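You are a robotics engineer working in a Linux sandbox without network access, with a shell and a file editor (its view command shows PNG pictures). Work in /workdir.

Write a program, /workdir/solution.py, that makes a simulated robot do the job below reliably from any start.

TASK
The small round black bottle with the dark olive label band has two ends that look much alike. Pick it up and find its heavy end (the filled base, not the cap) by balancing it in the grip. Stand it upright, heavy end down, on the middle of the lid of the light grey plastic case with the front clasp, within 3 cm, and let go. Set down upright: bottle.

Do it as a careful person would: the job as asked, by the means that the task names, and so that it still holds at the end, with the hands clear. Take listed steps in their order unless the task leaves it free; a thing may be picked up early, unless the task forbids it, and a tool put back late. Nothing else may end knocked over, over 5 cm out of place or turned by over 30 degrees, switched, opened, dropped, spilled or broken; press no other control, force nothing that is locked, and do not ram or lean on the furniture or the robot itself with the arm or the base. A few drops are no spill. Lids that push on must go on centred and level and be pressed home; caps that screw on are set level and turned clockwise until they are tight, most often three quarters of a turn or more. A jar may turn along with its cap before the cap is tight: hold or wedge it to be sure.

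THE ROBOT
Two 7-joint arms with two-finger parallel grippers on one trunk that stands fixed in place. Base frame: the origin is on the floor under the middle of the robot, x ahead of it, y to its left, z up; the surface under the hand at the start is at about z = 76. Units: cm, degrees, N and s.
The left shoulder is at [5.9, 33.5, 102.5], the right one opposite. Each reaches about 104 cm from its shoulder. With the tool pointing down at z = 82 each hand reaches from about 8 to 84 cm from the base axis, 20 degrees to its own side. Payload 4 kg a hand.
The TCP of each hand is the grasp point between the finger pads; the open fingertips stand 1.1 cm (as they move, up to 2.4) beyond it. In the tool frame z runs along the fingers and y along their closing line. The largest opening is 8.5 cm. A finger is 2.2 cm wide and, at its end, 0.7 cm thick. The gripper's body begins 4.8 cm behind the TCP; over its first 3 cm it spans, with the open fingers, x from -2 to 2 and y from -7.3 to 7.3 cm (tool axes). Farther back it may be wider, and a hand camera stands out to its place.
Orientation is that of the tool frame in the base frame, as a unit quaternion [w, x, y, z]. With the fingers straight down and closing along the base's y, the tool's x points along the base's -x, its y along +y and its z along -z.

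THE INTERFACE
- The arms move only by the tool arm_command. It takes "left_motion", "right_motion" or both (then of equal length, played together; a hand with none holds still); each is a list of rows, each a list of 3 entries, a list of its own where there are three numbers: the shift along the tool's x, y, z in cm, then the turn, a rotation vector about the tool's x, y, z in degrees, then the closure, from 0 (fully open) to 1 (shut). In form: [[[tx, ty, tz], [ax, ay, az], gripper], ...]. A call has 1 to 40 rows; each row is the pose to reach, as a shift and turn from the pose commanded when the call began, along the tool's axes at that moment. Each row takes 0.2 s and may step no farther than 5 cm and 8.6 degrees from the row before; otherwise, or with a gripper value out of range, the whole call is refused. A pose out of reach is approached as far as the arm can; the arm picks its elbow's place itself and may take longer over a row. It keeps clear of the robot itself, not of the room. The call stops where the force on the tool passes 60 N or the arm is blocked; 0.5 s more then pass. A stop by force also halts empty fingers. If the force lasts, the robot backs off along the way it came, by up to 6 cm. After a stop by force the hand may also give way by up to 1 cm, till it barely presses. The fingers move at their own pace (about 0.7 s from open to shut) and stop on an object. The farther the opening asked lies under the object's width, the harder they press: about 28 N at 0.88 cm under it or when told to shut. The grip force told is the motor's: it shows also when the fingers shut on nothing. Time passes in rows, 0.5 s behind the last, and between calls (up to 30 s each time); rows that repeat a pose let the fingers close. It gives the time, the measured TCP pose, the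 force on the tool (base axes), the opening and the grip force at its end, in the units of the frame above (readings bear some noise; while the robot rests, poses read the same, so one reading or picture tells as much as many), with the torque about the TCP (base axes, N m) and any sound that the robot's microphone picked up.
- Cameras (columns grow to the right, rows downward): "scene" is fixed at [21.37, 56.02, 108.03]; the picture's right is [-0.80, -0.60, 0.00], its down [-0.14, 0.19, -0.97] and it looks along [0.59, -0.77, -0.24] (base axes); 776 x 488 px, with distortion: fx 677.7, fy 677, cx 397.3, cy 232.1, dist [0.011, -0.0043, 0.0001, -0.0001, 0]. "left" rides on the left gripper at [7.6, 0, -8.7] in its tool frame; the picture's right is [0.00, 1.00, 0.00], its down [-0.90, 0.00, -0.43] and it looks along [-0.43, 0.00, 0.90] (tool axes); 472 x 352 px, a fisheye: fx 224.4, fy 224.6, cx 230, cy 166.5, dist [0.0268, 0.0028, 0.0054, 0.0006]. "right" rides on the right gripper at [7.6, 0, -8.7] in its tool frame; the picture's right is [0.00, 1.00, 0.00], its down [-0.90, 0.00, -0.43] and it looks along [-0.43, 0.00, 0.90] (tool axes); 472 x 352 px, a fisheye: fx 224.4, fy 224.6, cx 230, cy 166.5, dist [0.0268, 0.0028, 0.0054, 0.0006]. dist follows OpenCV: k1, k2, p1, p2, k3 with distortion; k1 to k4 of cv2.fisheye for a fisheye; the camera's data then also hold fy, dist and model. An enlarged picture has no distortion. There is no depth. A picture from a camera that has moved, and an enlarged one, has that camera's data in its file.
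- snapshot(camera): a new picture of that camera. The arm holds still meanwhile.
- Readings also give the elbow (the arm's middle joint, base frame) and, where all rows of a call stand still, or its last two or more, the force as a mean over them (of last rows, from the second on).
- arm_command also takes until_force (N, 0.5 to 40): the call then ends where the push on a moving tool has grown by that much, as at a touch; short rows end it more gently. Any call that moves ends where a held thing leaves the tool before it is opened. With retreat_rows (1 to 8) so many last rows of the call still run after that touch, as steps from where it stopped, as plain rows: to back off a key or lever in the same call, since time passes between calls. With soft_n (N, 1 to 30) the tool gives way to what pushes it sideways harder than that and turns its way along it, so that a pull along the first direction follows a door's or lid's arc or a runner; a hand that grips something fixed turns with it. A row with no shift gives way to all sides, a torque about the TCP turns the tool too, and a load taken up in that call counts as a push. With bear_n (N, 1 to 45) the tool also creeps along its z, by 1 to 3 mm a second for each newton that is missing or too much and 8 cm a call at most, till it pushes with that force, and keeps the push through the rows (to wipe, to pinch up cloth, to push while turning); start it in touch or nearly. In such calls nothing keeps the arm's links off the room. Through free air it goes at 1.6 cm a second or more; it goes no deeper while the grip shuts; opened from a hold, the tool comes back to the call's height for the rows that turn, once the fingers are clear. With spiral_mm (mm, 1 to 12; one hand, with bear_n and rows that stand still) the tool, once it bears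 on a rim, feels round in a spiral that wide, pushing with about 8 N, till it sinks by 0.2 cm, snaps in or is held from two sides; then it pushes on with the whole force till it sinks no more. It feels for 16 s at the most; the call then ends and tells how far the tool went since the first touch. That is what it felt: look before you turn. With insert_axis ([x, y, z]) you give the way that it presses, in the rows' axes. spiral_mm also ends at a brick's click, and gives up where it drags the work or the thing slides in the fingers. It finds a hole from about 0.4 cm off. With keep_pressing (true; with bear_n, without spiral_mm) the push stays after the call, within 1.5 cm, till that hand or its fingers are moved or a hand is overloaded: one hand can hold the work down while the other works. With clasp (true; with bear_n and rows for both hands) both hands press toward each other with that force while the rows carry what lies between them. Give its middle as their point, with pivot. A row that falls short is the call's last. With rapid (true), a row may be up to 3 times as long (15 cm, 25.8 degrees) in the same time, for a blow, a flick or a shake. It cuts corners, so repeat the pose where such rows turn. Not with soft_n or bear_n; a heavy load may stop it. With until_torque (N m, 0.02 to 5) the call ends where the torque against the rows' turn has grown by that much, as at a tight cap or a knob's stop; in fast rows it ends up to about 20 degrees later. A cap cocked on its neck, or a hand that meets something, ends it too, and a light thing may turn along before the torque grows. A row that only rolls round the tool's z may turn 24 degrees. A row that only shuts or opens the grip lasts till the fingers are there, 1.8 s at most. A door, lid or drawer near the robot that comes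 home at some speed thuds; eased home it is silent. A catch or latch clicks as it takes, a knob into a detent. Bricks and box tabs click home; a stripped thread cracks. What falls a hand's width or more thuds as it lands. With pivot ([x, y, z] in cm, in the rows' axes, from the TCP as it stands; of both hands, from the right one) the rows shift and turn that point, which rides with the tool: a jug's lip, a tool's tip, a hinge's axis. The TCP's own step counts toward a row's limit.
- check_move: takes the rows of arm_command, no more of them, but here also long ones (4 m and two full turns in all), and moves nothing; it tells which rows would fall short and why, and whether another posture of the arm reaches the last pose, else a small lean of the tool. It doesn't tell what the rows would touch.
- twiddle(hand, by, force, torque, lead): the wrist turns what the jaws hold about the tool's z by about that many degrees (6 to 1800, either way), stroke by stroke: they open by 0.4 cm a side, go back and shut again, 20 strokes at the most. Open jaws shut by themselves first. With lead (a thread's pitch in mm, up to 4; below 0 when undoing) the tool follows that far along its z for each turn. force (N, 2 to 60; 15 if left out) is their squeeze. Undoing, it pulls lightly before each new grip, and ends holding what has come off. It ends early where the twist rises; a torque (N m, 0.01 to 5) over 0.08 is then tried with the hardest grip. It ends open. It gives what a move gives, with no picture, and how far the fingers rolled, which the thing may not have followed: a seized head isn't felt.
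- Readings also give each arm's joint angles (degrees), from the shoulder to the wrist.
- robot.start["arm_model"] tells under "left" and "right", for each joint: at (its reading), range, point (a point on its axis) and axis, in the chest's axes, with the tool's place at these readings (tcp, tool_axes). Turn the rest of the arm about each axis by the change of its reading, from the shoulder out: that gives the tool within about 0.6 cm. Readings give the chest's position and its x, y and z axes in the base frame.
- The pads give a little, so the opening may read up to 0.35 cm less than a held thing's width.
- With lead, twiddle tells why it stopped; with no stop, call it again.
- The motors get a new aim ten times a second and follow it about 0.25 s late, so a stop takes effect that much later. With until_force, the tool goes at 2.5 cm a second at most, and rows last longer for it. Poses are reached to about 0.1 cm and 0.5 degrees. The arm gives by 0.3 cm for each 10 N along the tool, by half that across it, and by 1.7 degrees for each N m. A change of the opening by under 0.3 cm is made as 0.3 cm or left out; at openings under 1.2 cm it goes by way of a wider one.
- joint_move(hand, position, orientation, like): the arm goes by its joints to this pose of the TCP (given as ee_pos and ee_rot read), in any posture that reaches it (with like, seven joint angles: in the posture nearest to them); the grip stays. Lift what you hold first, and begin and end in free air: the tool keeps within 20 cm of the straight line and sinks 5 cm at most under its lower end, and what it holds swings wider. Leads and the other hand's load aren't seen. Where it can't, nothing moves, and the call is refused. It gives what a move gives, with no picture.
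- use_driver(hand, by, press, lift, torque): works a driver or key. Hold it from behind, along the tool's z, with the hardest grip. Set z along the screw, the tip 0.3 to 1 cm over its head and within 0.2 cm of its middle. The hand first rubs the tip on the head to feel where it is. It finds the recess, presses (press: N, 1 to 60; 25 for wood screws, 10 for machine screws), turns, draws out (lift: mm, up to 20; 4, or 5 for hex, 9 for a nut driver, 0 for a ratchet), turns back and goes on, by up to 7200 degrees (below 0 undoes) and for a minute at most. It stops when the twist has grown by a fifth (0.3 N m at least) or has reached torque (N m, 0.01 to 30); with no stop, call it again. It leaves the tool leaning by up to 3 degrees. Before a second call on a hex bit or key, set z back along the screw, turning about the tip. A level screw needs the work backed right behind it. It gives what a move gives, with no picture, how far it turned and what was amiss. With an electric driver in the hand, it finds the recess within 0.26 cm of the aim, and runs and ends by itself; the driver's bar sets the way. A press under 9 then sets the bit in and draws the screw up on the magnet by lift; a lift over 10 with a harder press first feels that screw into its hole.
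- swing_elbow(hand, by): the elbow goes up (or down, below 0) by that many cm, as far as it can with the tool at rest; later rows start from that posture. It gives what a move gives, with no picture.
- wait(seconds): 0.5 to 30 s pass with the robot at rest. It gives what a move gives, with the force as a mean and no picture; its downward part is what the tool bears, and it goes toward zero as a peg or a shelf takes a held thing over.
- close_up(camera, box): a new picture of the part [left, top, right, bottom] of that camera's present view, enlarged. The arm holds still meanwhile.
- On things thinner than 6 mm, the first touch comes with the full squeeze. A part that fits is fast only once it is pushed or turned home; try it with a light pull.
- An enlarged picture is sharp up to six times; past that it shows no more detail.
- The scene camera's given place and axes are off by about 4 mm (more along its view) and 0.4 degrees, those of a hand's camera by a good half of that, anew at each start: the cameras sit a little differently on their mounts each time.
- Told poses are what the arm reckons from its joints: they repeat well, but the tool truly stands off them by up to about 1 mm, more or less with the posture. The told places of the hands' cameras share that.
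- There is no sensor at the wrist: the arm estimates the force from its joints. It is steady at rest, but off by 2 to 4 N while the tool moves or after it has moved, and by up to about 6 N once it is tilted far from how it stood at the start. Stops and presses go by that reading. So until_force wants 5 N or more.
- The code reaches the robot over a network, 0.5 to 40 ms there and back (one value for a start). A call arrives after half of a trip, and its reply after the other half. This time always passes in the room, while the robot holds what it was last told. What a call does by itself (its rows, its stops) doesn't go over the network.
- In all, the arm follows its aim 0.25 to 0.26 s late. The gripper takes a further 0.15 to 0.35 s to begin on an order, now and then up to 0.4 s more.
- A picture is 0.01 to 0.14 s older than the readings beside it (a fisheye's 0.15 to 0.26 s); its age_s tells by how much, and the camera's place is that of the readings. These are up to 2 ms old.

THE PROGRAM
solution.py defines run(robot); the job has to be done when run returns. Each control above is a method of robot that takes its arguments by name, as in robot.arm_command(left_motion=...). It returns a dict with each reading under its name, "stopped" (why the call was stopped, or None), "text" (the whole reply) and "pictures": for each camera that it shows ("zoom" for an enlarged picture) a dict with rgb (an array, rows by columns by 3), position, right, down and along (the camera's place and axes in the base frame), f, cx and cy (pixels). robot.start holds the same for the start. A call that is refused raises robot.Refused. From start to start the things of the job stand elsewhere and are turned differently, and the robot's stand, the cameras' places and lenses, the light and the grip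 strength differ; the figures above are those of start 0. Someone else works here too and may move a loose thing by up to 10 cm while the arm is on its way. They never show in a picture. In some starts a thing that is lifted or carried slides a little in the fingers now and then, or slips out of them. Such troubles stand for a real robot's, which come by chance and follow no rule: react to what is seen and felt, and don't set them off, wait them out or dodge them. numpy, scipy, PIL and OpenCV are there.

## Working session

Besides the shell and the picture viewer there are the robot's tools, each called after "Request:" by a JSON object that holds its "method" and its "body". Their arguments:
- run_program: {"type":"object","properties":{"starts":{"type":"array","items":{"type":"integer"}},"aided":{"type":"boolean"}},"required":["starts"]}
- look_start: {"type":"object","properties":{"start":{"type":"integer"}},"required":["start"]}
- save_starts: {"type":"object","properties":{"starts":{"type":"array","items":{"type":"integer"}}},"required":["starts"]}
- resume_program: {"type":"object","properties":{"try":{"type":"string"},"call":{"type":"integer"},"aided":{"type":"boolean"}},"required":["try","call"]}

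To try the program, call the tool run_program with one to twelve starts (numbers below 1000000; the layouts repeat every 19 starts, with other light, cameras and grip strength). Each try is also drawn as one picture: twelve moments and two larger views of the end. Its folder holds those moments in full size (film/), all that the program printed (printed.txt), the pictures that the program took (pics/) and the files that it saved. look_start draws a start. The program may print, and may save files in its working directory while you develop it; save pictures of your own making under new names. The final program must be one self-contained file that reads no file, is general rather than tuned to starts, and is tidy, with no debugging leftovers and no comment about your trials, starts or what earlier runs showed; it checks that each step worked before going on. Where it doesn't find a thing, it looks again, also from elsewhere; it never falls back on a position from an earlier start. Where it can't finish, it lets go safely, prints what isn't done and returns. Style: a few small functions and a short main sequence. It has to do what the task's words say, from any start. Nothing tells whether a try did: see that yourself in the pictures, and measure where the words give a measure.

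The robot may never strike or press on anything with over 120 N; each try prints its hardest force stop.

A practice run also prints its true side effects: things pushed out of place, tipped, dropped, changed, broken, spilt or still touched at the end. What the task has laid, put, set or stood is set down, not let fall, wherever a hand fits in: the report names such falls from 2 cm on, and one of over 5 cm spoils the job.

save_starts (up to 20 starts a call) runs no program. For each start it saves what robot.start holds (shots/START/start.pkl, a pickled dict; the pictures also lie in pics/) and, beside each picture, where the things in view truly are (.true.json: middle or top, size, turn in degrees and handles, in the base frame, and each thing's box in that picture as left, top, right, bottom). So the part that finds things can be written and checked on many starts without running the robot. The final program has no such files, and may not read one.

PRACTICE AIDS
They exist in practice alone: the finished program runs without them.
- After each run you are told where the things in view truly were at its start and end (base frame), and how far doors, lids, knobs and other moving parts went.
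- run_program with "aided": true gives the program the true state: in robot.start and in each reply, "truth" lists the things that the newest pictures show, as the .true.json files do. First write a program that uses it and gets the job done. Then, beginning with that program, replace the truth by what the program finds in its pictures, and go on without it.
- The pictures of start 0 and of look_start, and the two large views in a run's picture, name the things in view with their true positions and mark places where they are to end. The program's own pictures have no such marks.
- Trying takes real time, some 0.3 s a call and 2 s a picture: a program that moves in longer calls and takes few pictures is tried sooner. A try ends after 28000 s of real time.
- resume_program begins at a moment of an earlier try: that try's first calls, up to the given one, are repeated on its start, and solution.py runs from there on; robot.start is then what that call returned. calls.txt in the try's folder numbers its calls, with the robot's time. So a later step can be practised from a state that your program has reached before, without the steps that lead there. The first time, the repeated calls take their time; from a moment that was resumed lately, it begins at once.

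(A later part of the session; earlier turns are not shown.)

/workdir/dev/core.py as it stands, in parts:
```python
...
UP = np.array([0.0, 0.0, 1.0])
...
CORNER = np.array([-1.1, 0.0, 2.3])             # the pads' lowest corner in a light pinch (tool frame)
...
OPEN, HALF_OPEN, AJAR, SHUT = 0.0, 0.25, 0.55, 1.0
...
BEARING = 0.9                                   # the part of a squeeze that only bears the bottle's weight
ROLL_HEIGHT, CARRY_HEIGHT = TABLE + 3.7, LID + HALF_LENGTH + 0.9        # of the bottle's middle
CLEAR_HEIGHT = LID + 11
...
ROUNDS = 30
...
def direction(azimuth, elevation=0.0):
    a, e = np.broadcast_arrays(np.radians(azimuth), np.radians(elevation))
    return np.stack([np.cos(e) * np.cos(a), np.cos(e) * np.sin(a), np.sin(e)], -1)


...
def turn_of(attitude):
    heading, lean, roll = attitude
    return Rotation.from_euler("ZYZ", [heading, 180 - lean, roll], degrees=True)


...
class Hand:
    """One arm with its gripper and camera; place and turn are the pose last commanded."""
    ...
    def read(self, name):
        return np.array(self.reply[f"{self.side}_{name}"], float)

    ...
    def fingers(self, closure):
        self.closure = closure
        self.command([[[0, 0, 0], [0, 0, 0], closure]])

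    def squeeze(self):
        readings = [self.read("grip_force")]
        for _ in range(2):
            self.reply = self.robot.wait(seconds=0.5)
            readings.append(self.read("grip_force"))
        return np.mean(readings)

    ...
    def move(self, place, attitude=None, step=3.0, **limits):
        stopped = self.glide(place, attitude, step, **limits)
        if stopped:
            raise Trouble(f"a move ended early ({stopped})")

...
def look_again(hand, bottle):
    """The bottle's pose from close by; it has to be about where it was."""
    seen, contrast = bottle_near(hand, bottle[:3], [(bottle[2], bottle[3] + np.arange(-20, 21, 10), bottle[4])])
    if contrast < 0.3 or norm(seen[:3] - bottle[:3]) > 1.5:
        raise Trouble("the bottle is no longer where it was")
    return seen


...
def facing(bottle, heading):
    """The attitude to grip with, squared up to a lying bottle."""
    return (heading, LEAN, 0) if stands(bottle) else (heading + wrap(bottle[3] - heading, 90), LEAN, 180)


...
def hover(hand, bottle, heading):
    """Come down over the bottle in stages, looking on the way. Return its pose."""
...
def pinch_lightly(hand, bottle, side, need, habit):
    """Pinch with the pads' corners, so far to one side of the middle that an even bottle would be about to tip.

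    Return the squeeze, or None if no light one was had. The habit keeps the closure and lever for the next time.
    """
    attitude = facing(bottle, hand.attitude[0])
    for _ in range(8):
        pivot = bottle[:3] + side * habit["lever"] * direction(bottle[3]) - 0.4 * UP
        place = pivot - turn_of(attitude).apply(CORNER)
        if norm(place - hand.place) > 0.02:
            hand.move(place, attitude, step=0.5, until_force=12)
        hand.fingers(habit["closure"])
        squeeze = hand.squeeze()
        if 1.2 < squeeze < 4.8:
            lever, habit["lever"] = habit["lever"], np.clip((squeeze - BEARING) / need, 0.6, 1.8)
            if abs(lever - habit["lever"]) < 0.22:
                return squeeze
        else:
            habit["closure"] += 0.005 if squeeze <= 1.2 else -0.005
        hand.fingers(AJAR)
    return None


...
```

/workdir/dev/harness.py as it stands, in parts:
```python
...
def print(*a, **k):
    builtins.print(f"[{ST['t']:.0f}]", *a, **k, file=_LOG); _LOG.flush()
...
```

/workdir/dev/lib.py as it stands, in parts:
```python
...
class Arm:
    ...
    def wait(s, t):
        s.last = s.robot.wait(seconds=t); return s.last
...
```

```bash
cd /workdir; sed -n 25,75p runs/039_start77/calls.txt; cat dev/harness.py | head -60; head -40 dev/trials.py; cat dev/br.sh dev/rec.sh
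```

```text
25 29.7 s arm_command
26 29.7 s check_move
27 31.6 s arm_command
28 31.7 s snapshot
29 31.7 s close_up
30 31.9 s check_move
31 36.1 s arm_command
32 36.2 s snapshot
33 36.2 s close_up
34 36.5 s snapshot
35 36.5 s close_up
36 36.7 s check_move
37 39.0 s arm_command
38 40.4 s arm_command
39 41.4 s wait
40 42.4 s wait
41 42.4 s snapshot
42 42.5 s close_up
43 42.8 s check_move
44 45.3 s arm_command
45 45.4 s snapshot
46 45.4 s close_up
47 45.5 s check_move
48 47.2 s arm_command
49 48.3 s arm_command
50 48.3 s snapshot
51 48.4 s close_up
52 48.7 s check_move
53 50.4 s arm_command
54 51.5 s arm_command
55 52.6 s wait
56 53.6 s wait
57 54.7 s arm_command
58 54.7 s check_move
59 55.8 s arm_command
60 56.8 s arm_command
61 57.8 s wait
62 58.8 s wait
63 59.9 s arm_command
64 60.8 s arm_command
65 61.9 s wait
66 62.9 s wait
67 64.0 s arm_command
68 64.0 s check_move
69 65.1 s arm_command
70 66.2 s arm_command
71 67.2 s wait
72 68.3 s wait
73 69.2 s arm_command
74 70.3 s arm_command
75 71.3 s wait

# ======================= development harness =======================
import pickle, builtins, traceback
np.set_printoptions(precision=2, suppress=True, linewidth=200)
_LOG = open("log.txt", "w"); DATA = []; ST = {"truth": {}, "t": 0}
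def print(*a, **k):
    builtins.print(f"[{ST['t']:.0f}]", *a, **k, file=_LOG); _LOG.flush()
class Spy:
    def __init__(s, r): s.r = r; s.start = r.start; s.Refused = r.Refused
    def __getattr__(s, n):
        f = getattr(s.r, n)
        def g(**k):
            try: o = f(**k)
            except s.r.Refused as e: print("   REFUSED", n, e); raise
            if "t" in o: ST["t"] = o["t"]
            if n in ("snapshot", "close_up"):
                ST["truth"] = {t["name"]: t for t in o.get("truth", [])}
                ST["pic"] = list(o["pictures"].values())[0]
            if o.get("stopped"): print("   stopped:", o["stopped"][28:75], o.get("right_ee_pos"))
            if n == "arm_command" and "right_motion" in k and k["right_motion"][-1][2] > 0.9 and "truth" in o:
                ST["truth"] = {t["name"]: t for t in o["truth"]}; t = tpose()
                if t is not None:
                    R = Rotation.from_quat(np.roll(o["right_ee_rot"], -1)).inv()
                    print("   held", np.array(o["right_ee_pos"]), "tool", R.apply(t[:3] - o["right_ee_pos"]), R.apply(direction(*t[3:])), o["right_width"], o["right_grip_force"])
            if n == "check_move" and "every row is in reach" not in o["text"]: print("   check:", o["text"][:400])
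            return o
        return g
def tpose():
    T = ST["truth"]
    if "flux bottle" not in T: return None
    az, el = T["flux bottle"]["yaw"] + 90, T["flux bottle"]["tilt"] - 90
    b = np.array(T["flux bottle"]["centre"]); u = direction(az, el)
    if "flux bottle cap" in T:
        c = np.array(T["flux bottle cap"]["centre"])
        if abs(el) < 60 and (b - c) @ u < 0: az += 180; u = direction(az, el)
        if unit(b - c) @ u < 0.99: u = unit(b - c); az, el = np.degrees(np.arctan2(u[1], u[0])), np.degrees(np.arcsin(u[2]))
        return np.r_[(b - 0.2 * u + c + 1.4 * u) / 2, wrap(az), el]
    return np.r_[b - 0.2 * u, wrap(az), el]
_fit = View.fit; FITS = []
def _spyfit(s, *a):
    o = _fit(s, *a); FITS.append(o); return o
View.fit = _spyfit
def keep(tag, hand, **k):
    DATA.append(dict(tag=tag, pic=ST["pic"], truth={n: t for n, t in ST["truth"].items() if n in ("flux bottle", "flux bottle cap", "socket set case")}, tpose=tpose(), err=hand.turn.apply(hand.camera_error), place=hand.place, att=hand.attitude, **k))
_near = bottle_near; FAR = []
def bottle_near(hand, place, postures):
    FITS.clear(); o = _near(hand, place, postures); t = tpose()
    print("   near" if len(postures) == 1 else "   far", place[:2], "->", o[0], "err", None if t is None else np.r_[(o[0] - t)[:3], np.degrees(np.arccos(min(1, direction(*o[0][3:]) @ direction(*t[3:]))))], np.array([f[1] for f in FITS]))
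    if len(postures) > 1: FAR.append(o[1])
    keep("near", hand, at=place, postures=postures, out=o); return o
_case = case_near
def case_near(view, place, span, least):
    FITS.clear(); o = _case(view, place, span, least); T = ST["truth"].get("socket set case")
    print("   case", FITS[0][0], "err", None if T is None else FITS[0][0][:2] - T["centre"][:2], round(FITS[0][1], 2)); DATA.append(dict(tag="case", pic=ST["pic"], eye=view.eye, span=span, out=FITS[0], truth=T)); return o
_inh = look_in_hand
def look_in_hand(hand, heavy):
    FITS.clear()
    try: o = _inh(hand, heavy)
    finally:
        t = tpose(); print("   inhand", FITS[0][0], "err", None if t is None else (FITS[0][0] - t)[:3], round(FITS[0][1], 2)); keep("inhand", hand, out=FITS[0])
import re,glob,numpy as np,sys
sys.path.insert(0,'dev')
from scipy.special import expit
import core
def load():
    R={}
    for d in sorted(glob.glob('runs/*')):
        for f in ('log.txt','printed.txt'):
            try: t=open(d+'/'+f).read()
            except: continue
            m=re.findall(r'Pinched ([-+.\d]+) cm from the middle with ([.\d]+) N: swung by ([-+\d]+)',t)
            if m: R[d]=np.array(m,float); break
    return R
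def lead(trials,s=0.12,e=0.04):
    centre, need = core.grid(np.r_[-0.6:-0.15:0.05, 0.2:0.65:0.05], np.arange(1.4, 3.25, 0.1)).T
    b=np.ones(len(centre))
    for lever,sq,tp in trials:
        t=expit((abs(lever-centre)-sq/need)/s); b*=e+(1-2*e)*(t if tp else 1-t)
    return np.log(b[centre>0].sum()/b[centre<0].sum())
if __name__=='__main__':
    R=load()
    for d,a in R.items():
        T=[(l,s,np.sign(l)*w>4) for l,s,w in a]
        print(d,' '.join(f"{lead(T[:i+1]):.1f}" for i in range(len(T))))
    import matplotlib; matplotlib.use('Agg'); import matplotlib.pyplot as plt
    A=np.vstack(list(R.values())); j=np.random.default_rng(0).uniform(-.04,.04,(len(A),2))
    tp=np.sign(A[:,0])*A[:,2]>4
    plt.figure(figsize=(10,6)); plt.scatter(A[:,0]+j[:,0],A[:,1]+j[:,1],c=np.where(tp,'r','b'),s=14); plt.grid(); plt.savefig('dev/tr.png')
for d in "$@"; do echo "== $d"; grep -E "REAL|DROP|SUCCESS|Starting|Done|Not done|SURVEY|HEADING|check|REFUSED|Trace|stopped|>> (lay|sta|bal)" $d/log.txt | grep -v -E "changed by as much|Starting over: a move" | sed -E 's/SURVEY \[([0-9.]+) .* ([0-9]+) truth/S \1 \2/; s/.*HEADING (-?[0-9]+).*/@H\1/; s/.*>> (...).*/@\1/; s/.*held thing left.*/@SLIP/; s/.*not in the fingers.*/@SLIP/; s/ err 0\.[0-4]. [0-4]$//' | sed -E "s/.*(DROP [0-9]).*/@\\1/; s/.*SUCCESS.*/@OK/" | cut -c1-110 | tr -s ' ' | awk '{ if ($0 ~ /^@/) printf " %s", substr($0,2); else printf "\n%s", $0 }'; echo; done
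#!/bin/bash
for d in "$@"; do echo; echo "== $d"; grep -E "SURVEY|HEADING|DROP|Starting|check|REFUSED|Done|Not done|Trace|Error" $d/log.txt | grep -v ": test" | tr -s ' ' | sed -E 's/SURVEY \[([0-9.]+) .* ([0-9]+) truth/S \1 \2/; s/HEADING (-?[0-9]+).*/H\1/; s/Starting over: (a move ended early \()?(stopped in row [0-9]+ \(right hand\): )?/!! /; s/(DROP [0-9]).*/\1/' | awk '{ if ($2 ~ /^H-?[0-9]/) printf " %s", $2; else printf "\n%s", substr($0,1,100) }'; done; echo
```

```bash
cd /workdir; cat > solution.py <<'E'
import numpy as np
def run(robot):
    def f(c):
        return robot.arm_command(right_motion=[[[0,0,0],[0,0,0],c]])
    for c in np.arange(0.608,0.6235,0.001):
        out=[]
        for rep in range(2):
            f(0.55); r=f(float(c)); g=[r["right_grip_force"]]
            for _ in range(2):
                r=robot.wait(seconds=0.5); g.append(r["right_grip_force"])
            out.append((round(float(np.mean(g)),1), r["right_width"]))
        print(round(c,4), round(c*255,2), out)
    f(0.4)
E
```

```text
(no output)
```

Request:
{"method": "resume_program", "body": {"try": "039_start77", "call": 69}}

```text
start 77: the program ran to its end; ended at 199 s after 129 calls; force stops 0; side effects: none; picture: runs/040_start77/film.png
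truly, at the start (base frame, cm): flux bottle middle [63.1, -11.6, 77.6], turned -93.0 degrees; socket set case middle [66.3, 8.6, 78.0], turned -106.0 degrees; flux bottle cap middle [61.5, -11.5, 77.7], turned -93.0 degrees; desk display middle [72.0, -12.0, 81.0], turned -91.0 degrees; loyalty card middle [82.4, 26.4, 76.0], turned -101.0 degrees; extension cord middle [82.0, -20.3, 76.4]; black patch cable middle [78.3, 49.1, 76.3]; plastic vial middle [86.3, 35.9, 76.4], turned -86.0 degrees; white dimmer knob middle [89.2, 17.6, 81.4], turned to 0.0 degrees (shut 0.0, open 300.0); narrow screw tin lid middle [91.7, 31.6, 83.4], turned -90.0 degrees; white dimmer middle [89.2, 17.6, 79.3], turned -82.0 degrees; extension cord socket middle [89.2, -29.3, 77.2], turned 20.0 degrees; string light bundle middle [84.6, -46.2, 78.2], turned -78.0 degrees; narrow screw tin middle [91.7, 31.6, 81.8], turned -90.0 degrees; wide screw tin lid middle [91.0, 31.5, 79.6], turned -90.0 degrees; screw bag middle [84.5, 8.9, 76.5], its own corners [[79.8, 7.5, 76.5], [85.9, 4.2, 76.4], [89.0, 10.1, 76.5], [83.1, 13.3, 76.6]], 100% lying open
truly, at the end (base frame, cm): flux bottle middle [63.1, -11.5, 77.6], turned -94.0 degrees; socket set case middle [66.3, 8.6, 78.0], turned -106.0 degrees; flux bottle cap middle [61.5, -11.4, 77.7], turned -94.0 degrees; desk display middle [72.0, -12.0, 81.0], turned -91.0 degrees; extension cord middle [82.0, -20.3, 76.4]; extension cord middle [86.0, -6.6, 76.6]; long screwdriver middle [92.4, 3.0, 77.1], turned 67.0 degrees; screw bag middle [84.5, 8.9, 76.5], its own corners [[79.8, 7.5, 76.5], [85.9, 4.2, 76.4], [89.0, 10.1, 76.5], [83.1, 13.3, 76.6]], 100% lying open; mounting screw middle [85.2, 7.8, 76.2], turned 18.0 degrees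; mounting screw middle [84.7, 8.7, 76.3], turned 13.0 degrees; mounting screw middle [84.3, 9.7, 76.3], turned 6.0 degrees; extension cord socket middle [89.2, -29.3, 77.2], turned 20.0 degrees; wire stripper middle [94.6, -0.1, 76.5], turned 68.0 degrees; wire stripper handle middle [95.6, -2.9, 76.5], turned to 0.0 degrees (shut 0.0, open 18.0); near clamp screw middle [89.0, 10.8, 78.7], turned to 0.0 degrees (shut 720.0, open 0.0); clamp strap middle [90.2, 10.9, 78.5], slid to 0.01 (shut 0.2, open 0.0)
truly, parts that move: white dimmer knob turns from 0 (shut) to 300 (open) degrees: 0 at the start, 0 to 0 on the way, 0 at the end; wire stripper handle turns from 0 (shut) to 18 (open) degrees: 0 at the start, 0 to 0 on the way, 0 at the end; spinner wheel turns from 0 (shut) to 360 (open) degrees: -0 at the start, -0 to -0 on the way, -0 at the end; near clamp screw turns from 720 (shut) to 0 (open) degrees: 0 at the start, 0 to 0 on the way, 0 at the end; clamp strap slides from 2 (shut) to 0 (open) mm: 0.1 at the start, 0.1 to 0.1 on the way, 0.1 at the end
0.608 155.04 [(0.1, 3.32), (0.0, 3.32)]
0.609 155.29 [(0.1, 3.32), (0.1, 3.32)]
0.61 155.55 [(0.1, 3.32), (0.0, 3.32)]
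0.611 155.8 [(0.1, 3.32), (0.1, 3.32)]
0.612 156.06 [(0.0, 3.32), (0.1, 3.32)]
0.613 156.32 [(0.0, 3.32), (0.0, 3.32)]
0.614 156.57 [(0.1, 3.32), (0.1, 3.32)]
0.615 156.82 [(0.0, 3.32), (0.0, 3.32)]
0.616 157.08 [(0.6, 3.23), (0.1, 3.23)]
0.617 157.34 [(0.1, 3.23), (0.1, 3.23)]
0.618 157.59 [(0.1, 3.23), (0.0, 3.23)]
0.619 157.84 [(0.0, 3.23), (0.1, 3.23)]
0.62 158.1 [(0.0, 3.23), (0.1, 3.23)]
0.621 158.35 [(0.1, 3.23), (0.0, 3.23)]
0.622 158.61 [(0.1, 3.23), (0.1, 3.23)]
0.623 158.86 [(0.0, 3.23), (0.1, 3.23)]
```

```bash
cd /workdir; cp dev/final_v2.py solution.py
```

```text
(no output)
```

```bash
cd /workdir; cat > solution.py <<'E'
import numpy as np
def run(robot):
    def f(c):
        return robot.arm_command(right_motion=[[[0,0,0],[0,0,0],c]])
    print(robot.start["right_ee_pos"])
    for c in np.arange(0.620,0.642,0.001):
        out=[]
        for rep in range(3):
            f(0.55); r=f(float(c)); g=[r["right_grip_force"]]
            for _ in range(2):
                r=robot.wait(seconds=0.5); g.append(r["right_grip_force"])
            out.append((g, r["right_width"]))
        print(round(c,4), round(c*255,2), out)
    f(0.4)
E
```

```text
(no output)
```

Request:
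{"method": "resume_program", "body": {"try": "039_start77", "call": 69}}

```text
start 77: the program ran to its end; ended at 358 s after 277 calls; force stops 0; side effects: none; picture: runs/041_start77/film.png
truly, at the start (base frame, cm): flux bottle middle [63.1, -11.6, 77.6], turned -93.0 degrees; socket set case middle [66.3, 8.6, 78.0], turned -106.0 degrees; flux bottle cap middle [61.5, -11.5, 77.7], turned -93.0 degrees; desk display middle [72.0, -12.0, 81.0], turned -91.0 degrees; loyalty card middle [82.4, 26.4, 76.0], turned -101.0 degrees; extension cord middle [82.0, -20.3, 76.4]; black patch cable middle [78.3, 49.1, 76.3]; plastic vial middle [86.3, 35.9, 76.4], turned -86.0 degrees; white dimmer knob middle [89.2, 17.6, 81.4], turned to 0.0 degrees (shut 0.0, open 300.0); narrow screw tin lid middle [91.7, 31.6, 83.4], turned -90.0 degrees; white dimmer middle [89.2, 17.6, 79.3], turned -82.0 degrees; extension cord socket middle [89.2, -29.3, 77.2], turned 20.0 degrees; string light bundle middle [84.6, -46.2, 78.2], turned -78.0 degrees; narrow screw tin middle [91.7, 31.6, 81.8], turned -90.0 degrees; wide screw tin lid middle [91.0, 31.5, 79.6], turned -90.0 degrees; screw bag middle [84.5, 8.9, 76.5], its own corners [[79.8, 7.5, 76.5], [85.9, 4.2, 76.4], [89.0, 10.1, 76.5], [83.1, 13.3, 76.6]], 100% lying open
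truly, at the end (base frame, cm): flux bottle middle [63.1, -11.5, 77.6], turned -95.0 degrees; socket set case middle [66.3, 8.6, 78.0], turned -106.0 degrees; flux bottle cap middle [61.5, -11.3, 77.7], turned -95.0 degrees; desk display middle [72.0, -12.0, 81.0], turned -91.0 degrees; extension cord middle [82.0, -20.3, 76.4]; extension cord middle [86.0, -6.6, 76.6]; long screwdriver middle [92.4, 3.0, 77.1], turned 67.0 degrees; screw bag middle [84.5, 8.9, 76.5], its own corners [[79.8, 7.5, 76.5], [85.9, 4.2, 76.4], [89.0, 10.1, 76.5], [83.1, 13.3, 76.6]], 100% lying open; mounting screw middle [85.2, 7.8, 76.2], turned 18.0 degrees; mounting screw middle [84.7, 8.7, 76.3], turned 13.0 degrees; mounting screw middle [84.3, 9.7, 76.3], turned 6.0 degrees; extension cord socket middle [89.2, -29.3, 77.2], turned 20.0 degrees; wire stripper middle [94.6, -0.1, 76.5], turned 68.0 degrees; wire stripper handle middle [95.6, -2.9, 76.5], turned to 0.0 degrees (shut 0.0, open 18.0); near clamp screw middle [89.0, 10.8, 78.7], turned to 0.0 degrees (shut 720.0, open 0.0); clamp strap middle [90.2, 10.9, 78.5], slid to 0.01 (shut 0.2, open 0.0)
truly, parts that move: white dimmer knob turns from 0 (shut) to 300 (open) degrees: 0 at the start, 0 to 0 on the way, 0 at the end; wire stripper handle turns from 0 (shut) to 18 (open) degrees: 0 at the start, 0 to 0 on the way, 0 at the end; near clamp screw turns from 720 (shut) to 0 (open) degrees: 0 at the start, 0 to 0 on the way, 0 at the end; clamp strap slides from 2 (shut) to 0 (open) mm: 0.1 at the start, 0.1 to 0.1 on the way, 0.1 at the end
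[63.56, -11.46, 79.58]
0.62 158.1 [([0.6, 0.3, 0.3], 3.23), ([0.1, 0.0, 0.0], 3.23), ([0.2, 0.1, 0.0], 3.23)]
0.621 158.35 [([0.1, 0.1, 0.2], 3.23), ([0.1, 0.0, 0.1], 3.23), ([0.0, 0.1, 0.0], 3.23)]
0.622 158.61 [([0.1, 0.1, 0.1], 3.23), ([0.0, 0.1, 0.1], 3.23), ([0.0, 0.0, 0.1], 3.23)]
0.623 158.86 [([0.1, 0.0, 0.1], 3.23), ([0.0, 0.0, 0.1], 3.23), ([0.0, 0.0, 0.1], 3.23)]
0.624 159.12 [([2.5, 2.3, 3.0], 3.23), ([0.6, 0.1, 0.5], 3.23), ([0.0, 0.0, 0.0], 3.23)]
0.625 159.38 [([0.1, 0.0, 0.0], 3.23), ([3.2, 2.8, 3.0], 3.23), ([0.1, 0.7, 1.0], 3.23)]
0.626 159.63 [([3.7, 3.6, 2.8], 3.23), ([0.0, 0.5, 1.0], 3.23), ([3.7, 3.0, 3.5], 3.23)]
0.627 159.88 [([0.7, 0.5, 0.1], 3.23), ([3.2, 3.2, 3.0], 3.23), ([0.1, 0.8, 0.0], 3.23)]
0.628 160.14 [([3.3, 3.2, 3.6], 3.23), ([3.7, 3.0, 4.1], 3.23), ([4.1, 3.7, 4.1], 3.23)]
0.629 160.4 [([4.2, 4.0, 3.8], 3.23), ([3.4, 4.2, 4.4], 3.23), ([4.1, 3.7, 3.5], 3.23)]
0.63 160.65 [([3.8, 4.2, 4.0], 3.23), ([3.9, 3.7, 3.2], 3.23), ([3.9, 4.1, 3.3], 3.23)]
0.631 160.9 [([4.0, 3.7, 3.6], 3.23), ([4.0, 3.6, 3.7], 3.23), ([3.4, 4.5, 4.1], 3.23)]
0.632 161.16 [([3.8, 3.3, 3.8], 3.23), ([3.5, 4.5, 4.2], 3.23), ([4.0, 3.8, 3.5], 3.23)]
0.633 161.42 [([4.5, 3.6, 3.8], 3.23), ([4.4, 4.3, 4.1], 3.23), ([3.9, 3.5, 3.6], 3.23)]
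0.634 161.67 [([3.8, 4.0, 3.9], 3.23), ([4.1, 3.9, 3.7], 3.23), ([3.6, 3.8, 3.7], 3.23)]
0.635 161.93 [([17.5, 17.6, 17.4], 3.23), ([18.7, 18.3, 18.6], 3.23), ([18.5, 18.2, 18.8], 3.23)]
0.636 162.18 [([18.6, 18.6, 18.4], 3.23), ([19.3, 18.4, 18.9], 3.23), ([17.9, 18.8, 18.3], 3.23)]
0.637 162.44 [([18.8, 18.9, 18.0], 3.23), ([18.9, 18.5, 18.9], 3.23), ([18.9, 18.4, 18.8], 3.23)]
0.638 162.69 [([18.5, 18.2, 19.0], 3.23), ([18.2, 18.7, 18.0], 3.23), ([19.0, 18.3, 18.2], 3.23)]
0.639 162.94 [([18.7, 18.1, 18.2], 3.23), ([18.5, 18.4, 18.6], 3.23), ([18.0, 18.5, 18.2], 3.23)]
0.64 163.2 [([18.7, 18.4, 18.7], 3.23), ([18.7, 18.4, 18.0], 3.23), ([18.1, 18.8, 18.2], 3.23)]
0.641 163.46 [([18.5, 18.5, 18.5], 3.23), ([18.1, 18.6, 18.4], 3.23), ([17.9, 18.2, 18.4], 3.23)]
0.642 163.71 [([18.0, 18.9, 18.6], 3.23), ([18.5, 18.4, 19.1], 3.23), ([18.7, 18.4, 18.5], 3.23)]
```

```bash
cd /workdir; cp dev/final_v2.py solution.py
```

```text
(no output)
```

```bash
cd /workdir; python3 - <<'E'
s=open('dev/final_v2.py').read()
old='''        squeeze = hand.squeeze()
        if 1.2 < squeeze < 4.8:
            lever, habit["lever"] = habit["lever"], np.clip((squeeze - BEARING) / need, 0.6, 1.8)
            if abs(lever - habit["lever"]) < 0.22:
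                return squeeze
        else:
            habit["closure"] += 0.005 if squeeze <= 1.2 else -0.005
        hand.fingers(AJAR)
'''
new='''        squeeze = hand.squeeze()
        habit["closure"] += np.interp(squeeze, *CLOSURE_TRIM)
        if 1.2 < squeeze < 4.8:
            lever, habit["lever"] = habit["lever"], np.clip((squeeze - BEARING) / need, 0.6, 1.8)
            if abs(lever - habit["lever"]) < 0.22:
                return squeeze
        hand.fingers(AJAR)
'''
assert old in s
s=s.replace(old,new)
old='''ROLL_HEIGHT, CARRY'''
s=s.replace(old,'''CLOSURE_TRIM = [0.2, 1.5, 2.8, 6], [0.003, 0, 0, -0.006]     # squeezes, and the change of closure each calls for
'''+old,1)
open('dev/core.py','w').write(s)
E
cat > dev/bal.py <<'E'

# ---- dev: balancing only
_sq = Hand.squeeze; LOG = open("log.txt", "w")
def _squeeze(self):
    s = _sq(self); LOG.write(f"c {self.closure:.4f} s {s:.1f} x {self.place[0]:.2f} t {self.reply['t']:.0f}\n"); LOG.flush(); return s
Hand.squeeze = _squeeze
_lw = lift_and_watch
def lift_and_watch(hand, bottle, lever):
    o = _lw(hand, bottle, lever); LOG.write(f"   LIFT {lever:+.2f} swing {o[0]:+.0f} slide {o[1]:.1f}\n"); LOG.flush(); return o
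class Stop(BaseException): pass
def stand_on_lid(hand, *a): raise Stop
lay_out = stand_on_lid
_run = run; ROUNDS = 4
def run(robot):
    try: _run(robot)
    except Stop: print("verdict")
E
cat dev/core.py dev/bal.py > solution.py; diff dev/final_v2.py dev/core.py
```

```text
27a28
> CLOSURE_TRIM = [0.2, 1.5, 2.8, 6], [0.003, 0, 0, -0.006]     # squeezes, and the change of closure each calls for
506a508
>         habit["closure"] += np.interp(squeeze, *CLOSURE_TRIM)
511,512d512
<         else:
<             habit["closure"] += 0.005 if squeeze <= 1.2 else -0.005
```

Request:
{"method": "run_program", "body": {"starts": [77,78,82,85], "aided": true}}

```text
start 77: the program ran to its end; ended at 237 s after 288 calls; force stops 0; side effects: none; picture: runs/042_start77/film.png
truly, at the start (base frame, cm): flux bottle middle [63.1, -11.6, 77.6], turned -93.0 degrees; socket set case middle [66.3, 8.6, 78.0], turned -106.0 degrees; flux bottle cap middle [61.5, -11.5, 77.7], turned -93.0 degrees; desk display middle [72.0, -12.0, 81.0], turned -91.0 degrees; loyalty card middle [82.4, 26.4, 76.0], turned -101.0 degrees; extension cord middle [82.0, -20.3, 76.4]; black patch cable middle [78.3, 49.1, 76.3]; plastic vial middle [86.3, 35.9, 76.4], turned -86.0 degrees; white dimmer knob middle [89.2, 17.6, 81.4], turned to 0.0 degrees (shut 0.0, open 300.0); narrow screw tin lid middle [91.7, 31.6, 83.4], turned -90.0 degrees; white dimmer middle [89.2, 17.6, 79.3], turned -82.0 degrees; extension cord socket middle [89.2, -29.3, 77.2], turned 20.0 degrees; string light bundle middle [84.6, -46.2, 78.2], turned -78.0 degrees; narrow screw tin middle [91.7, 31.6, 81.8], turned -90.0 degrees; wide screw tin lid middle [91.0, 31.5, 79.6], turned -90.0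 degrees; screw bag middle [84.5, 8.9, 76.5], its own corners [[79.8, 7.5, 76.5], [85.9, 4.2, 76.4], [89.0, 10.1, 76.5], [83.1, 13.3, 76.6]], 100% lying open
truly, at the end (base frame, cm): flux bottle middle [63.2, -11.8, 77.7], turned -96.0 degrees; socket set case middle [66.3, 8.6, 78.0], turned -106.0 degrees; flux bottle cap middle [61.7, -11.6, 77.7], turned -96.0 degrees; desk display middle [72.0, -12.0, 81.0], turned -91.0 degrees; black patch cable middle [78.3, 49.1, 76.3]; extension cord middle [82.0, -20.3, 76.4]; extension cord middle [86.0, -6.6, 76.6]; screw bag middle [84.5, 8.9, 76.5], its own corners [[79.8, 7.5, 76.5], [85.9, 4.2, 76.4], [89.0, 10.1, 76.5], [83.1, 13.3, 76.6]], 100% lying open; loyalty card middle [82.4, 26.4, 76.0], turned -101.0 degrees; long screwdriver middle [92.4, 3.0, 77.1], turned 67.0 degrees
truly, parts that move: white dimmer knob turns from 0 (shut) to 300 (open) degrees: 0 at the start, 0 to 0 on the way, 0 at the end; wire stripper handle turns from 0 (shut) to 18 (open) degrees: 0 at the start, 0 to 0 on the way, 0 at the end; spinner wheel turns from 0 (shut) to 360 (open) degrees: -0 at the start, -0 to -0 on the way, -0 at the end; clamp strap slides from 2 (shut) to 0 (open) mm: 0.1 at the start, 0.1 to 0.1 on the way, 0.1 at the end; near clamp screw turns from 720 (shut) to 0 (open) degrees: 0 at the start, 0 to 0 on the way, 0 at the end
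Pinched -1.2 cm from the middle with 2.8 N: swung by -12 degrees.
Pinched +1.2 cm from the middle with 3.2 N: swung by -3 degrees.
Pinched -1.6 cm from the middle with 4.1 N: swung by +0 degrees.
Pinched +1.6 cm from the middle with 3.5 N: swung by -3 degrees.
Pinched -1.8 cm from the middle with 3.5 N: swung by -22 degrees.
Pinched +1.8 cm from the middle with 3.4 N: swung by +0 degrees.
Pinched -1.8 cm from the middle with 3.7 N: swung by -22 degrees.
Pinched +1.7 cm from the middle with 3.5 N: swung by +0 degrees.
Pinched -1.7 cm from the middle with 3.3 N: swung by -22 degrees.
verdict

start 78: the program ran to its end; ended at 212 s after 270 calls; force stops 0; side effects: none; picture: runs/042_start78/film.png
truly, at the start (base frame, cm): flux bottle middle [68.1, -16.6, 77.6], turned -93.0 degrees; socket set case middle [70.2, 6.2, 78.0], turned -69.0 degrees; flux bottle cap middle [66.5, -16.5, 77.7], turned -93.0 degrees; desk display middle [77.0, -17.0, 81.0], turned -91.0 degrees; extension cord middle [87.0, -25.3, 76.4]; loyalty card middle [87.4, 21.4, 76.0], turned -101.0 degrees
truly, at the end (base frame, cm): flux bottle middle [68.0, -16.8, 77.6], turned -95.0 degrees; socket set case middle [70.2, 6.2, 78.0], turned -69.0 degrees; flux bottle cap middle [66.4, -16.7, 77.7], turned -95.0 degrees; desk display middle [77.0, -17.0, 81.0], turned -91.0 degrees; black patch cable middle [83.3, 44.1, 76.3]
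truly, parts that move: near clamp screw turns from 720 (shut) to 0 (open) degrees: 0 at the start, 0 to 0 on the way, 0 at the end; wire stripper handle turns from 0 (shut) to 18 (open) degrees: 0 at the start, 0 to 0 on the way, 0 at the end; clamp strap slides from 2 (shut) to 0 (open) mm: 0.1 at the start, 0.1 to 0.1 on the way, 0.1 at the end
Pinched -1.2 cm from the middle with 3.0 N: swung by -2 degrees.
Pinched +1.6 cm from the middle with 3.5 N: swung by +0 degrees.
Pinched -1.8 cm from the middle with 3.3 N: swung by -20 degrees.
Pinched +1.8 cm from the middle with 3.9 N: swung by -3 degrees.
Pinched -1.8 cm from the middle with 3.7 N: swung by -18 degrees.
Pinched +1.8 cm from the middle with 3.3 N: swung by -2 degrees.
Pinched -1.8 cm from the middle with 3.5 N: swung by -21 degrees.
Pinched +1.7 cm from the middle with 3.8 N: swung by +0 degrees.
Pinched -1.8 cm from the middle with 3.7 N: swung by -20 degrees.
Pinched +1.8 cm from the middle with 3.7 N: swung by -2 degrees.
verdict

start 82: the program ran to its end; ended at 932 s after 1156 calls; force stops 0; side effects: none; picture: runs/042_start82/film.png
truly, at the start (base frame, cm): flux bottle middle [68.1, -16.6, 77.6], turned -93.0 degrees; socket set case middle [68.1, 4.6, 78.0], turned 128.0 degrees; flux bottle cap middle [66.5, -16.5, 77.7], turned -93.0 degrees; desk display middle [77.0, -17.0, 81.0], turned -91.0 degrees; extension cord middle [87.0, -25.3, 76.4]; loyalty card middle [87.4, 21.4, 76.0], turned -101.0 degrees
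truly, at the end (base frame, cm): flux bottle middle [69.1, -17.0, 77.6], turned -113.0 degrees; socket set case middle [68.1, 4.6, 78.0], turned 128.0 degrees; flux bottle cap middle [67.6, -16.3, 77.7], turned -113.0 degrees; desk display middle [77.0, -17.0, 81.0], turned -91.0 degrees; extension cord middle [87.0, -25.3, 76.4]; extension cord middle [91.0, -11.7, 76.6]; long screwdriver middle [97.4, -2.0, 77.1], turned 67.0 degrees; screw bag middle [89.5, 3.9, 76.5], its own corners [[84.8, 2.5, 76.5], [90.9, -0.8, 76.4], [94.0, 5.1, 76.5], [88.1, 8.3, 76.6]], 100% lying open; mounting screw middle [90.2, 2.8, 76.2], turned 18.0 degrees; mounting screw middle [89.7, 3.7, 76.3], turned 13.0 degrees; mounting screw middle [89.3, 4.7, 76.3], turned 6.0 degrees; extension cord socket middle [94.2, -34.4, 77.2], turned 20.0 degrees; wire stripper middle [99.6, -5.1, 76.5], turned 68.0 degrees; wire stripper handle middle [100.6, -7.9, 76.5], turned to 0.0 degrees (shut 0.0, open 18.0); near clamp screw middle [94.0, 5.8, 78.7], turned to 0.0 degrees (shut 720.0, open 0.0); clamp strap middle [95.2, 5.9, 78.5], slid to 0.01 (shut 0.2, open 0.0)
truly, parts that move: near clamp screw turns from 720 (shut) to 0 (open) degrees: 0 at the start, 0 to 0 on the way, 0 at the end; wire stripper handle turns from 0 (shut) to 18 (open) degrees: 0 at the start, 0 to 0 on the way, 0 at the end; spinner wheel turns from 0 (shut) to 360 (open) degrees: -0 at the start, -0 to -0 on the way, -0 at the end; clamp strap slides from 2 (shut) to 0 (open) mm: 0.1 at the start, 0.1 to 0.1 on the way, 0.1 at the end; far clamp screw turns from 720 (shut) to 0 (open) degrees: 0 at the start, 0 to 0 on the way, 0 at the end
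om the middle with 3.5 N: swung by +6 degrees.
Pinched -1.8 cm from the middle with 4.0 N: swung by -9 degrees.
Pinched +1.8 cm from the middle with 3.7 N: swung by -2 degrees.
Pinched -1.9 cm from the middle with 4.0 N: swung by -18 degrees.
Pinched +1.8 cm from the middle with 3.7 N: swung by +2 degrees.
Pinched -1.9 cm from the middle with 3.2 N: swung by -20 degrees.
Pinched +1.8 cm from the middle with 3.3 N: swung by -2 degrees.
Pinched -1.9 cm from the middle with 3.7 N: swung by -18 degrees.
Pinched +1.9 cm from the middle with 3.7 N: swung by -3 degrees.
Pinched -1.8 cm from the middle with 3.4 N: swung by -16 degrees.
Pinched +1.9 cm from the middle with 3.1 N: swung by -3 degrees.
Pinched -1.8 cm from the middle with 3.2 N: swung by -21 degrees.
Pinched +1.8 cm from the middle with 3.6 N: swung by +0 degrees.
Pinched -1.8 cm from the middle with 3.5 N: swung by -2 degrees.
Pinched +1.8 cm from the middle with 3.4 N: swung by +3 degrees.
Pinched -1.8 cm from the middle with 3.8 N: swung by +0 degrees.
Pinched +1.8 cm from the middle with 3.3 N: swung by +0 degrees.
Pinched -1.8 cm from the middle with 3.9 N: swung by +0 degrees.
Pinched +1.8 cm from the middle with 3.4 N: swung by -2 degrees.
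Pinched -1.8 cm from the middle with 3.6 N: swung by -2 degrees.
Pinched +1.8 cm from the middle with 4.5 N: swung by +3 degrees.
Pinched -1.8 cm from the middle with 3.7 N: swung by +0 degrees.
Pinched +1.8 cm from the middle with 3.7 N: swung by +3 degrees.
Pinched -1.8 cm from the middle with 3.7 N: swung by -2 degrees.
Pinched +1.8 cm from the middle with 3.6 N: swung by -2 degrees.
Pinched -1.6 cm from the middle with 3.5 N: swung by -8 degrees.
Pinched +1.8 cm from the middle with 3.4 N: swung by -2 degrees.
Pinched -1.8 cm from the middle with 3.2 N: swung by -2 degrees.
Pinched +1.8 cm from the middle with 3.4 N: swung by +2 degrees.
Pinched -1.8 cm from the middle with 3.6 N: swung by -2 degrees.
Pinched +1.8 cm from the middle with 3.5 N: swung by +3 degrees.
Pinched -1.8 cm from the middle with 3.5 N: swung by +0 degrees.
Pinched +1.7 cm from the middle with 3.7 N: swung by +0 degrees.
Pinched -1.8 cm from the middle with 3.2 N: swung by +0 degrees.
Pinched +1.8 cm from the middle with 3.5 N: swung by +2 degrees.
Pinched -1.8 cm from the middle with 3.2 N: swung by -2 degrees.
Pinched +1.8 cm from the middle with 3.5 N: swung by +6 degrees.
Not done: the heavy end is not found, and the bottle is not seen to stand upright in the middle of the lid.

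start 85: the program ran to its end; ended at 357 s after 443 calls; force stops 0; side effects: none; picture: runs/042_start85/film.png
truly, at the start (base frame, cm): flux bottle middle [68.1, -16.6, 77.6], turned -93.0 degrees; socket set case middle [71.5, 6.3, 78.0], turned -95.0 degrees; flux bottle cap middle [66.5, -16.5, 77.7], turned -93.0 degrees; desk display middle [77.0, -17.0, 81.0], turned -91.0 degrees; extension cord middle [87.0, -25.3, 76.4]
truly, at the end (base frame, cm): flux bottle middle [68.4, -17.3, 77.7], turned -94.0 degrees; socket set case middle [71.5, 6.3, 78.0], turned -95.0 degrees; flux bottle cap middle [66.8, -17.1, 77.7], turned -94.0 degrees; desk display middle [77.0, -17.0, 81.0], turned -91.0 degrees; black patch cable middle [83.3, 44.1, 76.3]
truly, parts that move: near clamp screw turns from 720 (shut) to 0 (open) degrees: 0 at the start, 0 to 0 on the way, 0 at the end; wire stripper handle turns from 0 (shut) to 18 (open) degrees: 0 at the start, 0 to 0 on the way, 0 at the end; clamp strap slides from 2 (shut) to 0 (open) mm: 0.1 at the start, 0.1 to 0.1 on the way, 0.1 at the end
Pinched +1.2 cm from the middle with 2.9 N: swung by +0 degrees.
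Pinched -1.6 cm from the middle with 3.5 N: swung by -2 degrees.
Pinched +1.8 cm from the middle with 3.1 N: swung by +6 degrees.
Pinched -1.8 cm from the middle with 3.1 N: swung by -22 degrees.
Pinched +1.7 cm from the middle with 3.2 N: swung by -3 degrees.
Pinched -1.8 cm from the middle with 3.3 N: swung by -21 degrees.
Pinched +1.5 cm from the middle with 3.3 N: swung by +0 degrees.
Pinched -1.8 cm from the middle with 3.5 N: swung by -22 degrees.
Pinched +1.7 cm from the middle with 3.2 N: swung by +0 degrees.
Pinched -1.8 cm from the middle with 3.3 N: swung by -22 degrees.
Pinched +1.8 cm from the middle with 3.3 N: swung by +2 degrees.
Pinched -1.2 cm from the middle with 2.8 N: swung by -8 degrees.
verdict
```

```bash
cd /workdir; cp dev/final_v2.py solution.py; for d in runs/042_*; do echo "== $d"; awk '/^c/{printf "%s:%s ", substr($2,3), $4} /LIFT/{print $0}' $d/log.txt; done
```

```text
== runs/042_start77
6200:2.8    LIFT -1.21 swing -12 slide 0.0
6200:1.4 6203:0.4 6228:0.0 6258:3.0 6254:0.6 6275:3.2    LIFT +1.17 swing -3 slide 0.0
6200:2.4 6200:0.8 6216:3.1 6210:1.1 6218:3.6 6203:4.1    LIFT -1.63 swing +0 slide 0.0
6267:1.2 6274:3.2 6266:0.7 6284:3.5    LIFT +1.61 swing -3 slide 0.3
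6178:3.5    LIFT -1.78 swing -22 slide 0.0
6271:0.5 6294:3.4    LIFT +1.78 swing +0 slide 0.3
6165:3.7    LIFT -1.78 swing -22 slide 0.0
6283:0.8 6298:3.5    LIFT +1.75 swing +0 slide 0.2
6148:0.3 6177:2.8 6177:3.3 6167:1.0 6178:3.3    LIFT -1.72 swing -22 slide 0.0
== runs/042_start78
6200:3.0    LIFT -1.20 swing -2 slide 0.0
6200:1.5 6200:0.3 6228:0.1 6258:3.1 6251:0.9 6266:3.5    LIFT +1.63 swing +0 slide 0.2
6197:3.1 6191:1.1 6200:3.3    LIFT -1.84 swing -20 slide 0.0
6253:0.7 6271:3.9    LIFT +1.84 swing -3 slide 0.3
6191:3.7    LIFT -1.77 swing -18 slide 0.0
6250:1.1 6260:0.3 6288:3.3    LIFT +1.82 swing -2 slide 0.2
6174:3.5    LIFT -1.79 swing -21 slide 0.0
6278:0.8 6295:3.8    LIFT +1.74 swing +0 slide 0.2
6162:0.3 6189:3.7    LIFT -1.81 swing -20 slide 0.0
6275:0.8 6291:3.7    LIFT +1.84 swing -2 slide 0.3
== runs/042_start82
6200:3.1    LIFT -1.21 swing -4 slide 0.2
6200:1.7 6200:0.5 6224:0.0 6254:3.8 6234:0.3 6262:0.1 6292:3.6    LIFT +1.84 swing -2 slide 0.2
6195:3.2 6188:4.2    LIFT -1.86 swing +0 slide 0.0
6278:0.7 6295:3.6    LIFT +1.80 swing +0 slide 0.2
6162:3.5    LIFT -1.89 swing -2 slide 0.1
6280:0.9 6295:3.9    LIFT +1.79 swing -3 slide 0.3
6149:0.7 6167:3.2    LIFT -1.85 swing -3 slide 0.0
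6274:1.1 6283:3.6    LIFT +1.83 swing +3 slide 0.1
6159:0.2 6188:3.3    LIFT -1.84 swing -2 slide 0.0
6269:1.0 6280:3.8    LIFT +1.77 swing +0 slide 0.2
6179:3.5    LIFT -1.88 swing -2 slide 0.1
6262:1.1 6272:3.5    LIFT +1.82 swing +6 slide 0.2
6200:2.9 6199:4.0    LIFT -1.80 swing -9 slide 0.0
6200:1.3 6205:0.3 6232:0.0 6262:2.9 6259:0.6 6279:3.7    LIFT +1.84 swing -2 slide 0.1
6176:4.0    LIFT -1.85 swing -18 slide 0.0
6263:0.5 6285:3.7    LIFT +1.81 swing +2 slide 0.1
6153:0.3 6180:3.2    LIFT -1.86 swing -20 slide 0.0
6268:0.7 6287:3.3    LIFT +1.83 swing -2 slide 0.2
6172:3.7    LIFT -1.85 swing -18 slide 0.0
6279:1.0 6290:3.7    LIFT +1.86 swing -3 slide 0.2
6155:3.4    LIFT -1.81 swing -16 slide 0.0
6274:1.5 6274:3.4 6263:0.7 6280:3.1    LIFT +1.85 swing -3 slide 0.2
6144:0.2 6174:3.2    LIFT -1.83 swing -21 slide 0.0
6274:0.9 6289:3.6    LIFT +1.83 swing +0 slide 0.1
6200:2.7 6200:4.4 6169:0.5 6192:3.5    LIFT -1.81 swing -2 slide 0.0
6200:1.1 6209:0.2 6238:0.0 6268:3.5 6256:0.5 6278:3.4    LIFT +1.82 swing +3 slide 0.0
6178:3.8    LIFT -1.84 swing +0 slide 0.0
6268:0.4 6294:3.3    LIFT +1.76 swing +0 slide 0.1
6159:3.9    LIFT -1.82 swing +0 slide 0.0
6284:0.7 6302:3.4    LIFT +1.79 swing -2 slide 0.2
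6137:0.6 6159:3.6    LIFT -1.83 swing -2 slide 0.1
6292:4.5    LIFT +1.80 swing +3 slide 0.0
6144:0.4 6171:3.7    LIFT -1.80 swing +0 slide 0.0
6259:0.7 6277:3.7    LIFT +1.79 swing +3 slide 0.1
6153:0.6 6175:3.7    LIFT -1.82 swing -2 slide 0.0
6260:0.3 6288:3.6    LIFT +1.80 swing -2 slide 0.1
6200:2.8 6200:1.2 6208:3.5    LIFT -1.64 swing -8 slide 0.0
6200:1.5 6200:0.4 6226:0.0 6256:3.2 6249:0.4 6273:3.4    LIFT +1.82 swing -2 slide 0.1
6194:3.2    LIFT -1.81 swing -2 slide 0.0
6263:1.3 6268:3.3 6259:0.5 6282:3.4    LIFT +1.85 swing +2 slide 0.0
6186:3.6    LIFT -1.83 swing -2 slide 0.0
6270:0.9 6284:3.5    LIFT +1.79 swing +3 slide 0.0
6172:3.5    LIFT -1.82 swing +0 slide 0.0
6271:0.8 6287:3.7    LIFT +1.74 swing +0 slide 0.1
6158:3.2    LIFT -1.81 swing +0 slide 0.0
6270:1.1 6278:3.5    LIFT +1.83 swing +2 slide 0.2
6150:0.3 6178:3.2    LIFT -1.82 swing -2 slide 0.0
6265:1.1 6274:3.5    LIFT +1.79 swing +6 slide 0.0
== runs/042_start85
6200:2.4 6200:0.7 6219:2.8 6219:3.6 6204:1.2 6210:2.8 6210:3.4 6199:1.5 6200:0.9 6215:0.4 6241:0.0 6271:2.9    LIFT +1.22 swing +0 slide 0.2
6199:2.8 6199:3.9 6178:1.4 6180:2.6 6180:0.8 6196:3.1 6190:1.0 6202:3.5    LIFT -1.60 swing -2 slide 0.0
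6269:1.2 6276:3.4 6265:0.7 6283:3.1    LIFT +1.80 swing +6 slide 0.4
6189:3.1    LIFT -1.80 swing -22 slide 0.0
6277:1.1 6285:3.0 6281:3.9 6261:0.4 6286:3.2 6279:3.6 6265:0.4 6290:3.2    LIFT +1.69 swing -3 slide 0.4
6183:3.3    LIFT -1.80 swing -21 slide 0.0
6282:1.0 6294:3.3    LIFT +1.53 swing +0 slide 0.3
6174:3.5    LIFT -1.76 swing -22 slide 0.0
6284:0.9 6298:3.2    LIFT +1.65 swing +0 slide 0.2
6162:0.1 6192:3.3    LIFT -1.84 swing -22 slide 0.0
6291:3.8 6271:0.6 6293:3.3    LIFT +1.78 swing +2 slide 0.1
6200:2.8    LIFT -1.21 swing -8 slide 0.1
```

```bash
cd /workdir; cat > dev/depth.py <<'E'

LOG = open("log.txt", "w")
def balance(hand, bottle, heading, pinches):
    bottle = hover(hand, bottle, heading)
    clos = {-1: 0.62, 1: 0.628}
    for rep in range(2):
      for depth in (0.4, 0.3, 0.2, 0.1):
        for lev in (-1.8, 1.8, -1.2, 1.2):
            side = int(np.sign(lev))
            bottle = look_again(hand, bottle)
            attitude = facing(bottle, hand.attitude[0])
            pivot = bottle[:3] + lev * direction(bottle[3]) - depth * UP
            hand.move(pivot - turn_of(attitude).apply(CORNER), attitude, step=0.5, until_force=12)
            for k in range(8):
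                hand.fingers(clos[side]); s = hand.squeeze()
                if 2.5 < s < 4.8: break
                clos[side] += 0.003 if s < 3 else -0.004
                hand.fingers(AJAR)
            bottle = look_again(hand, bottle)
            lever = (hand.place + hand.turn.apply(CORNER) - bottle[:3]) @ direction(bottle[3])
            swing, slide = lift_and_watch(hand, bottle, lever)
            LOG.write(f"depth {depth} lever {lever:+.1f} c {clos[side]:.3f} s {s:.1f} swing {swing:+.0f} slide {slide:.1f}\n"); LOG.flush()
            hand.fingers(0.5)
    hand.fingers(HALF_OPEN); hand.move(hand.place + 4 * UP)
ROUNDS = 1
E
cat dev/core.py dev/depth.py > solution.py
```

```text
(no output)
```

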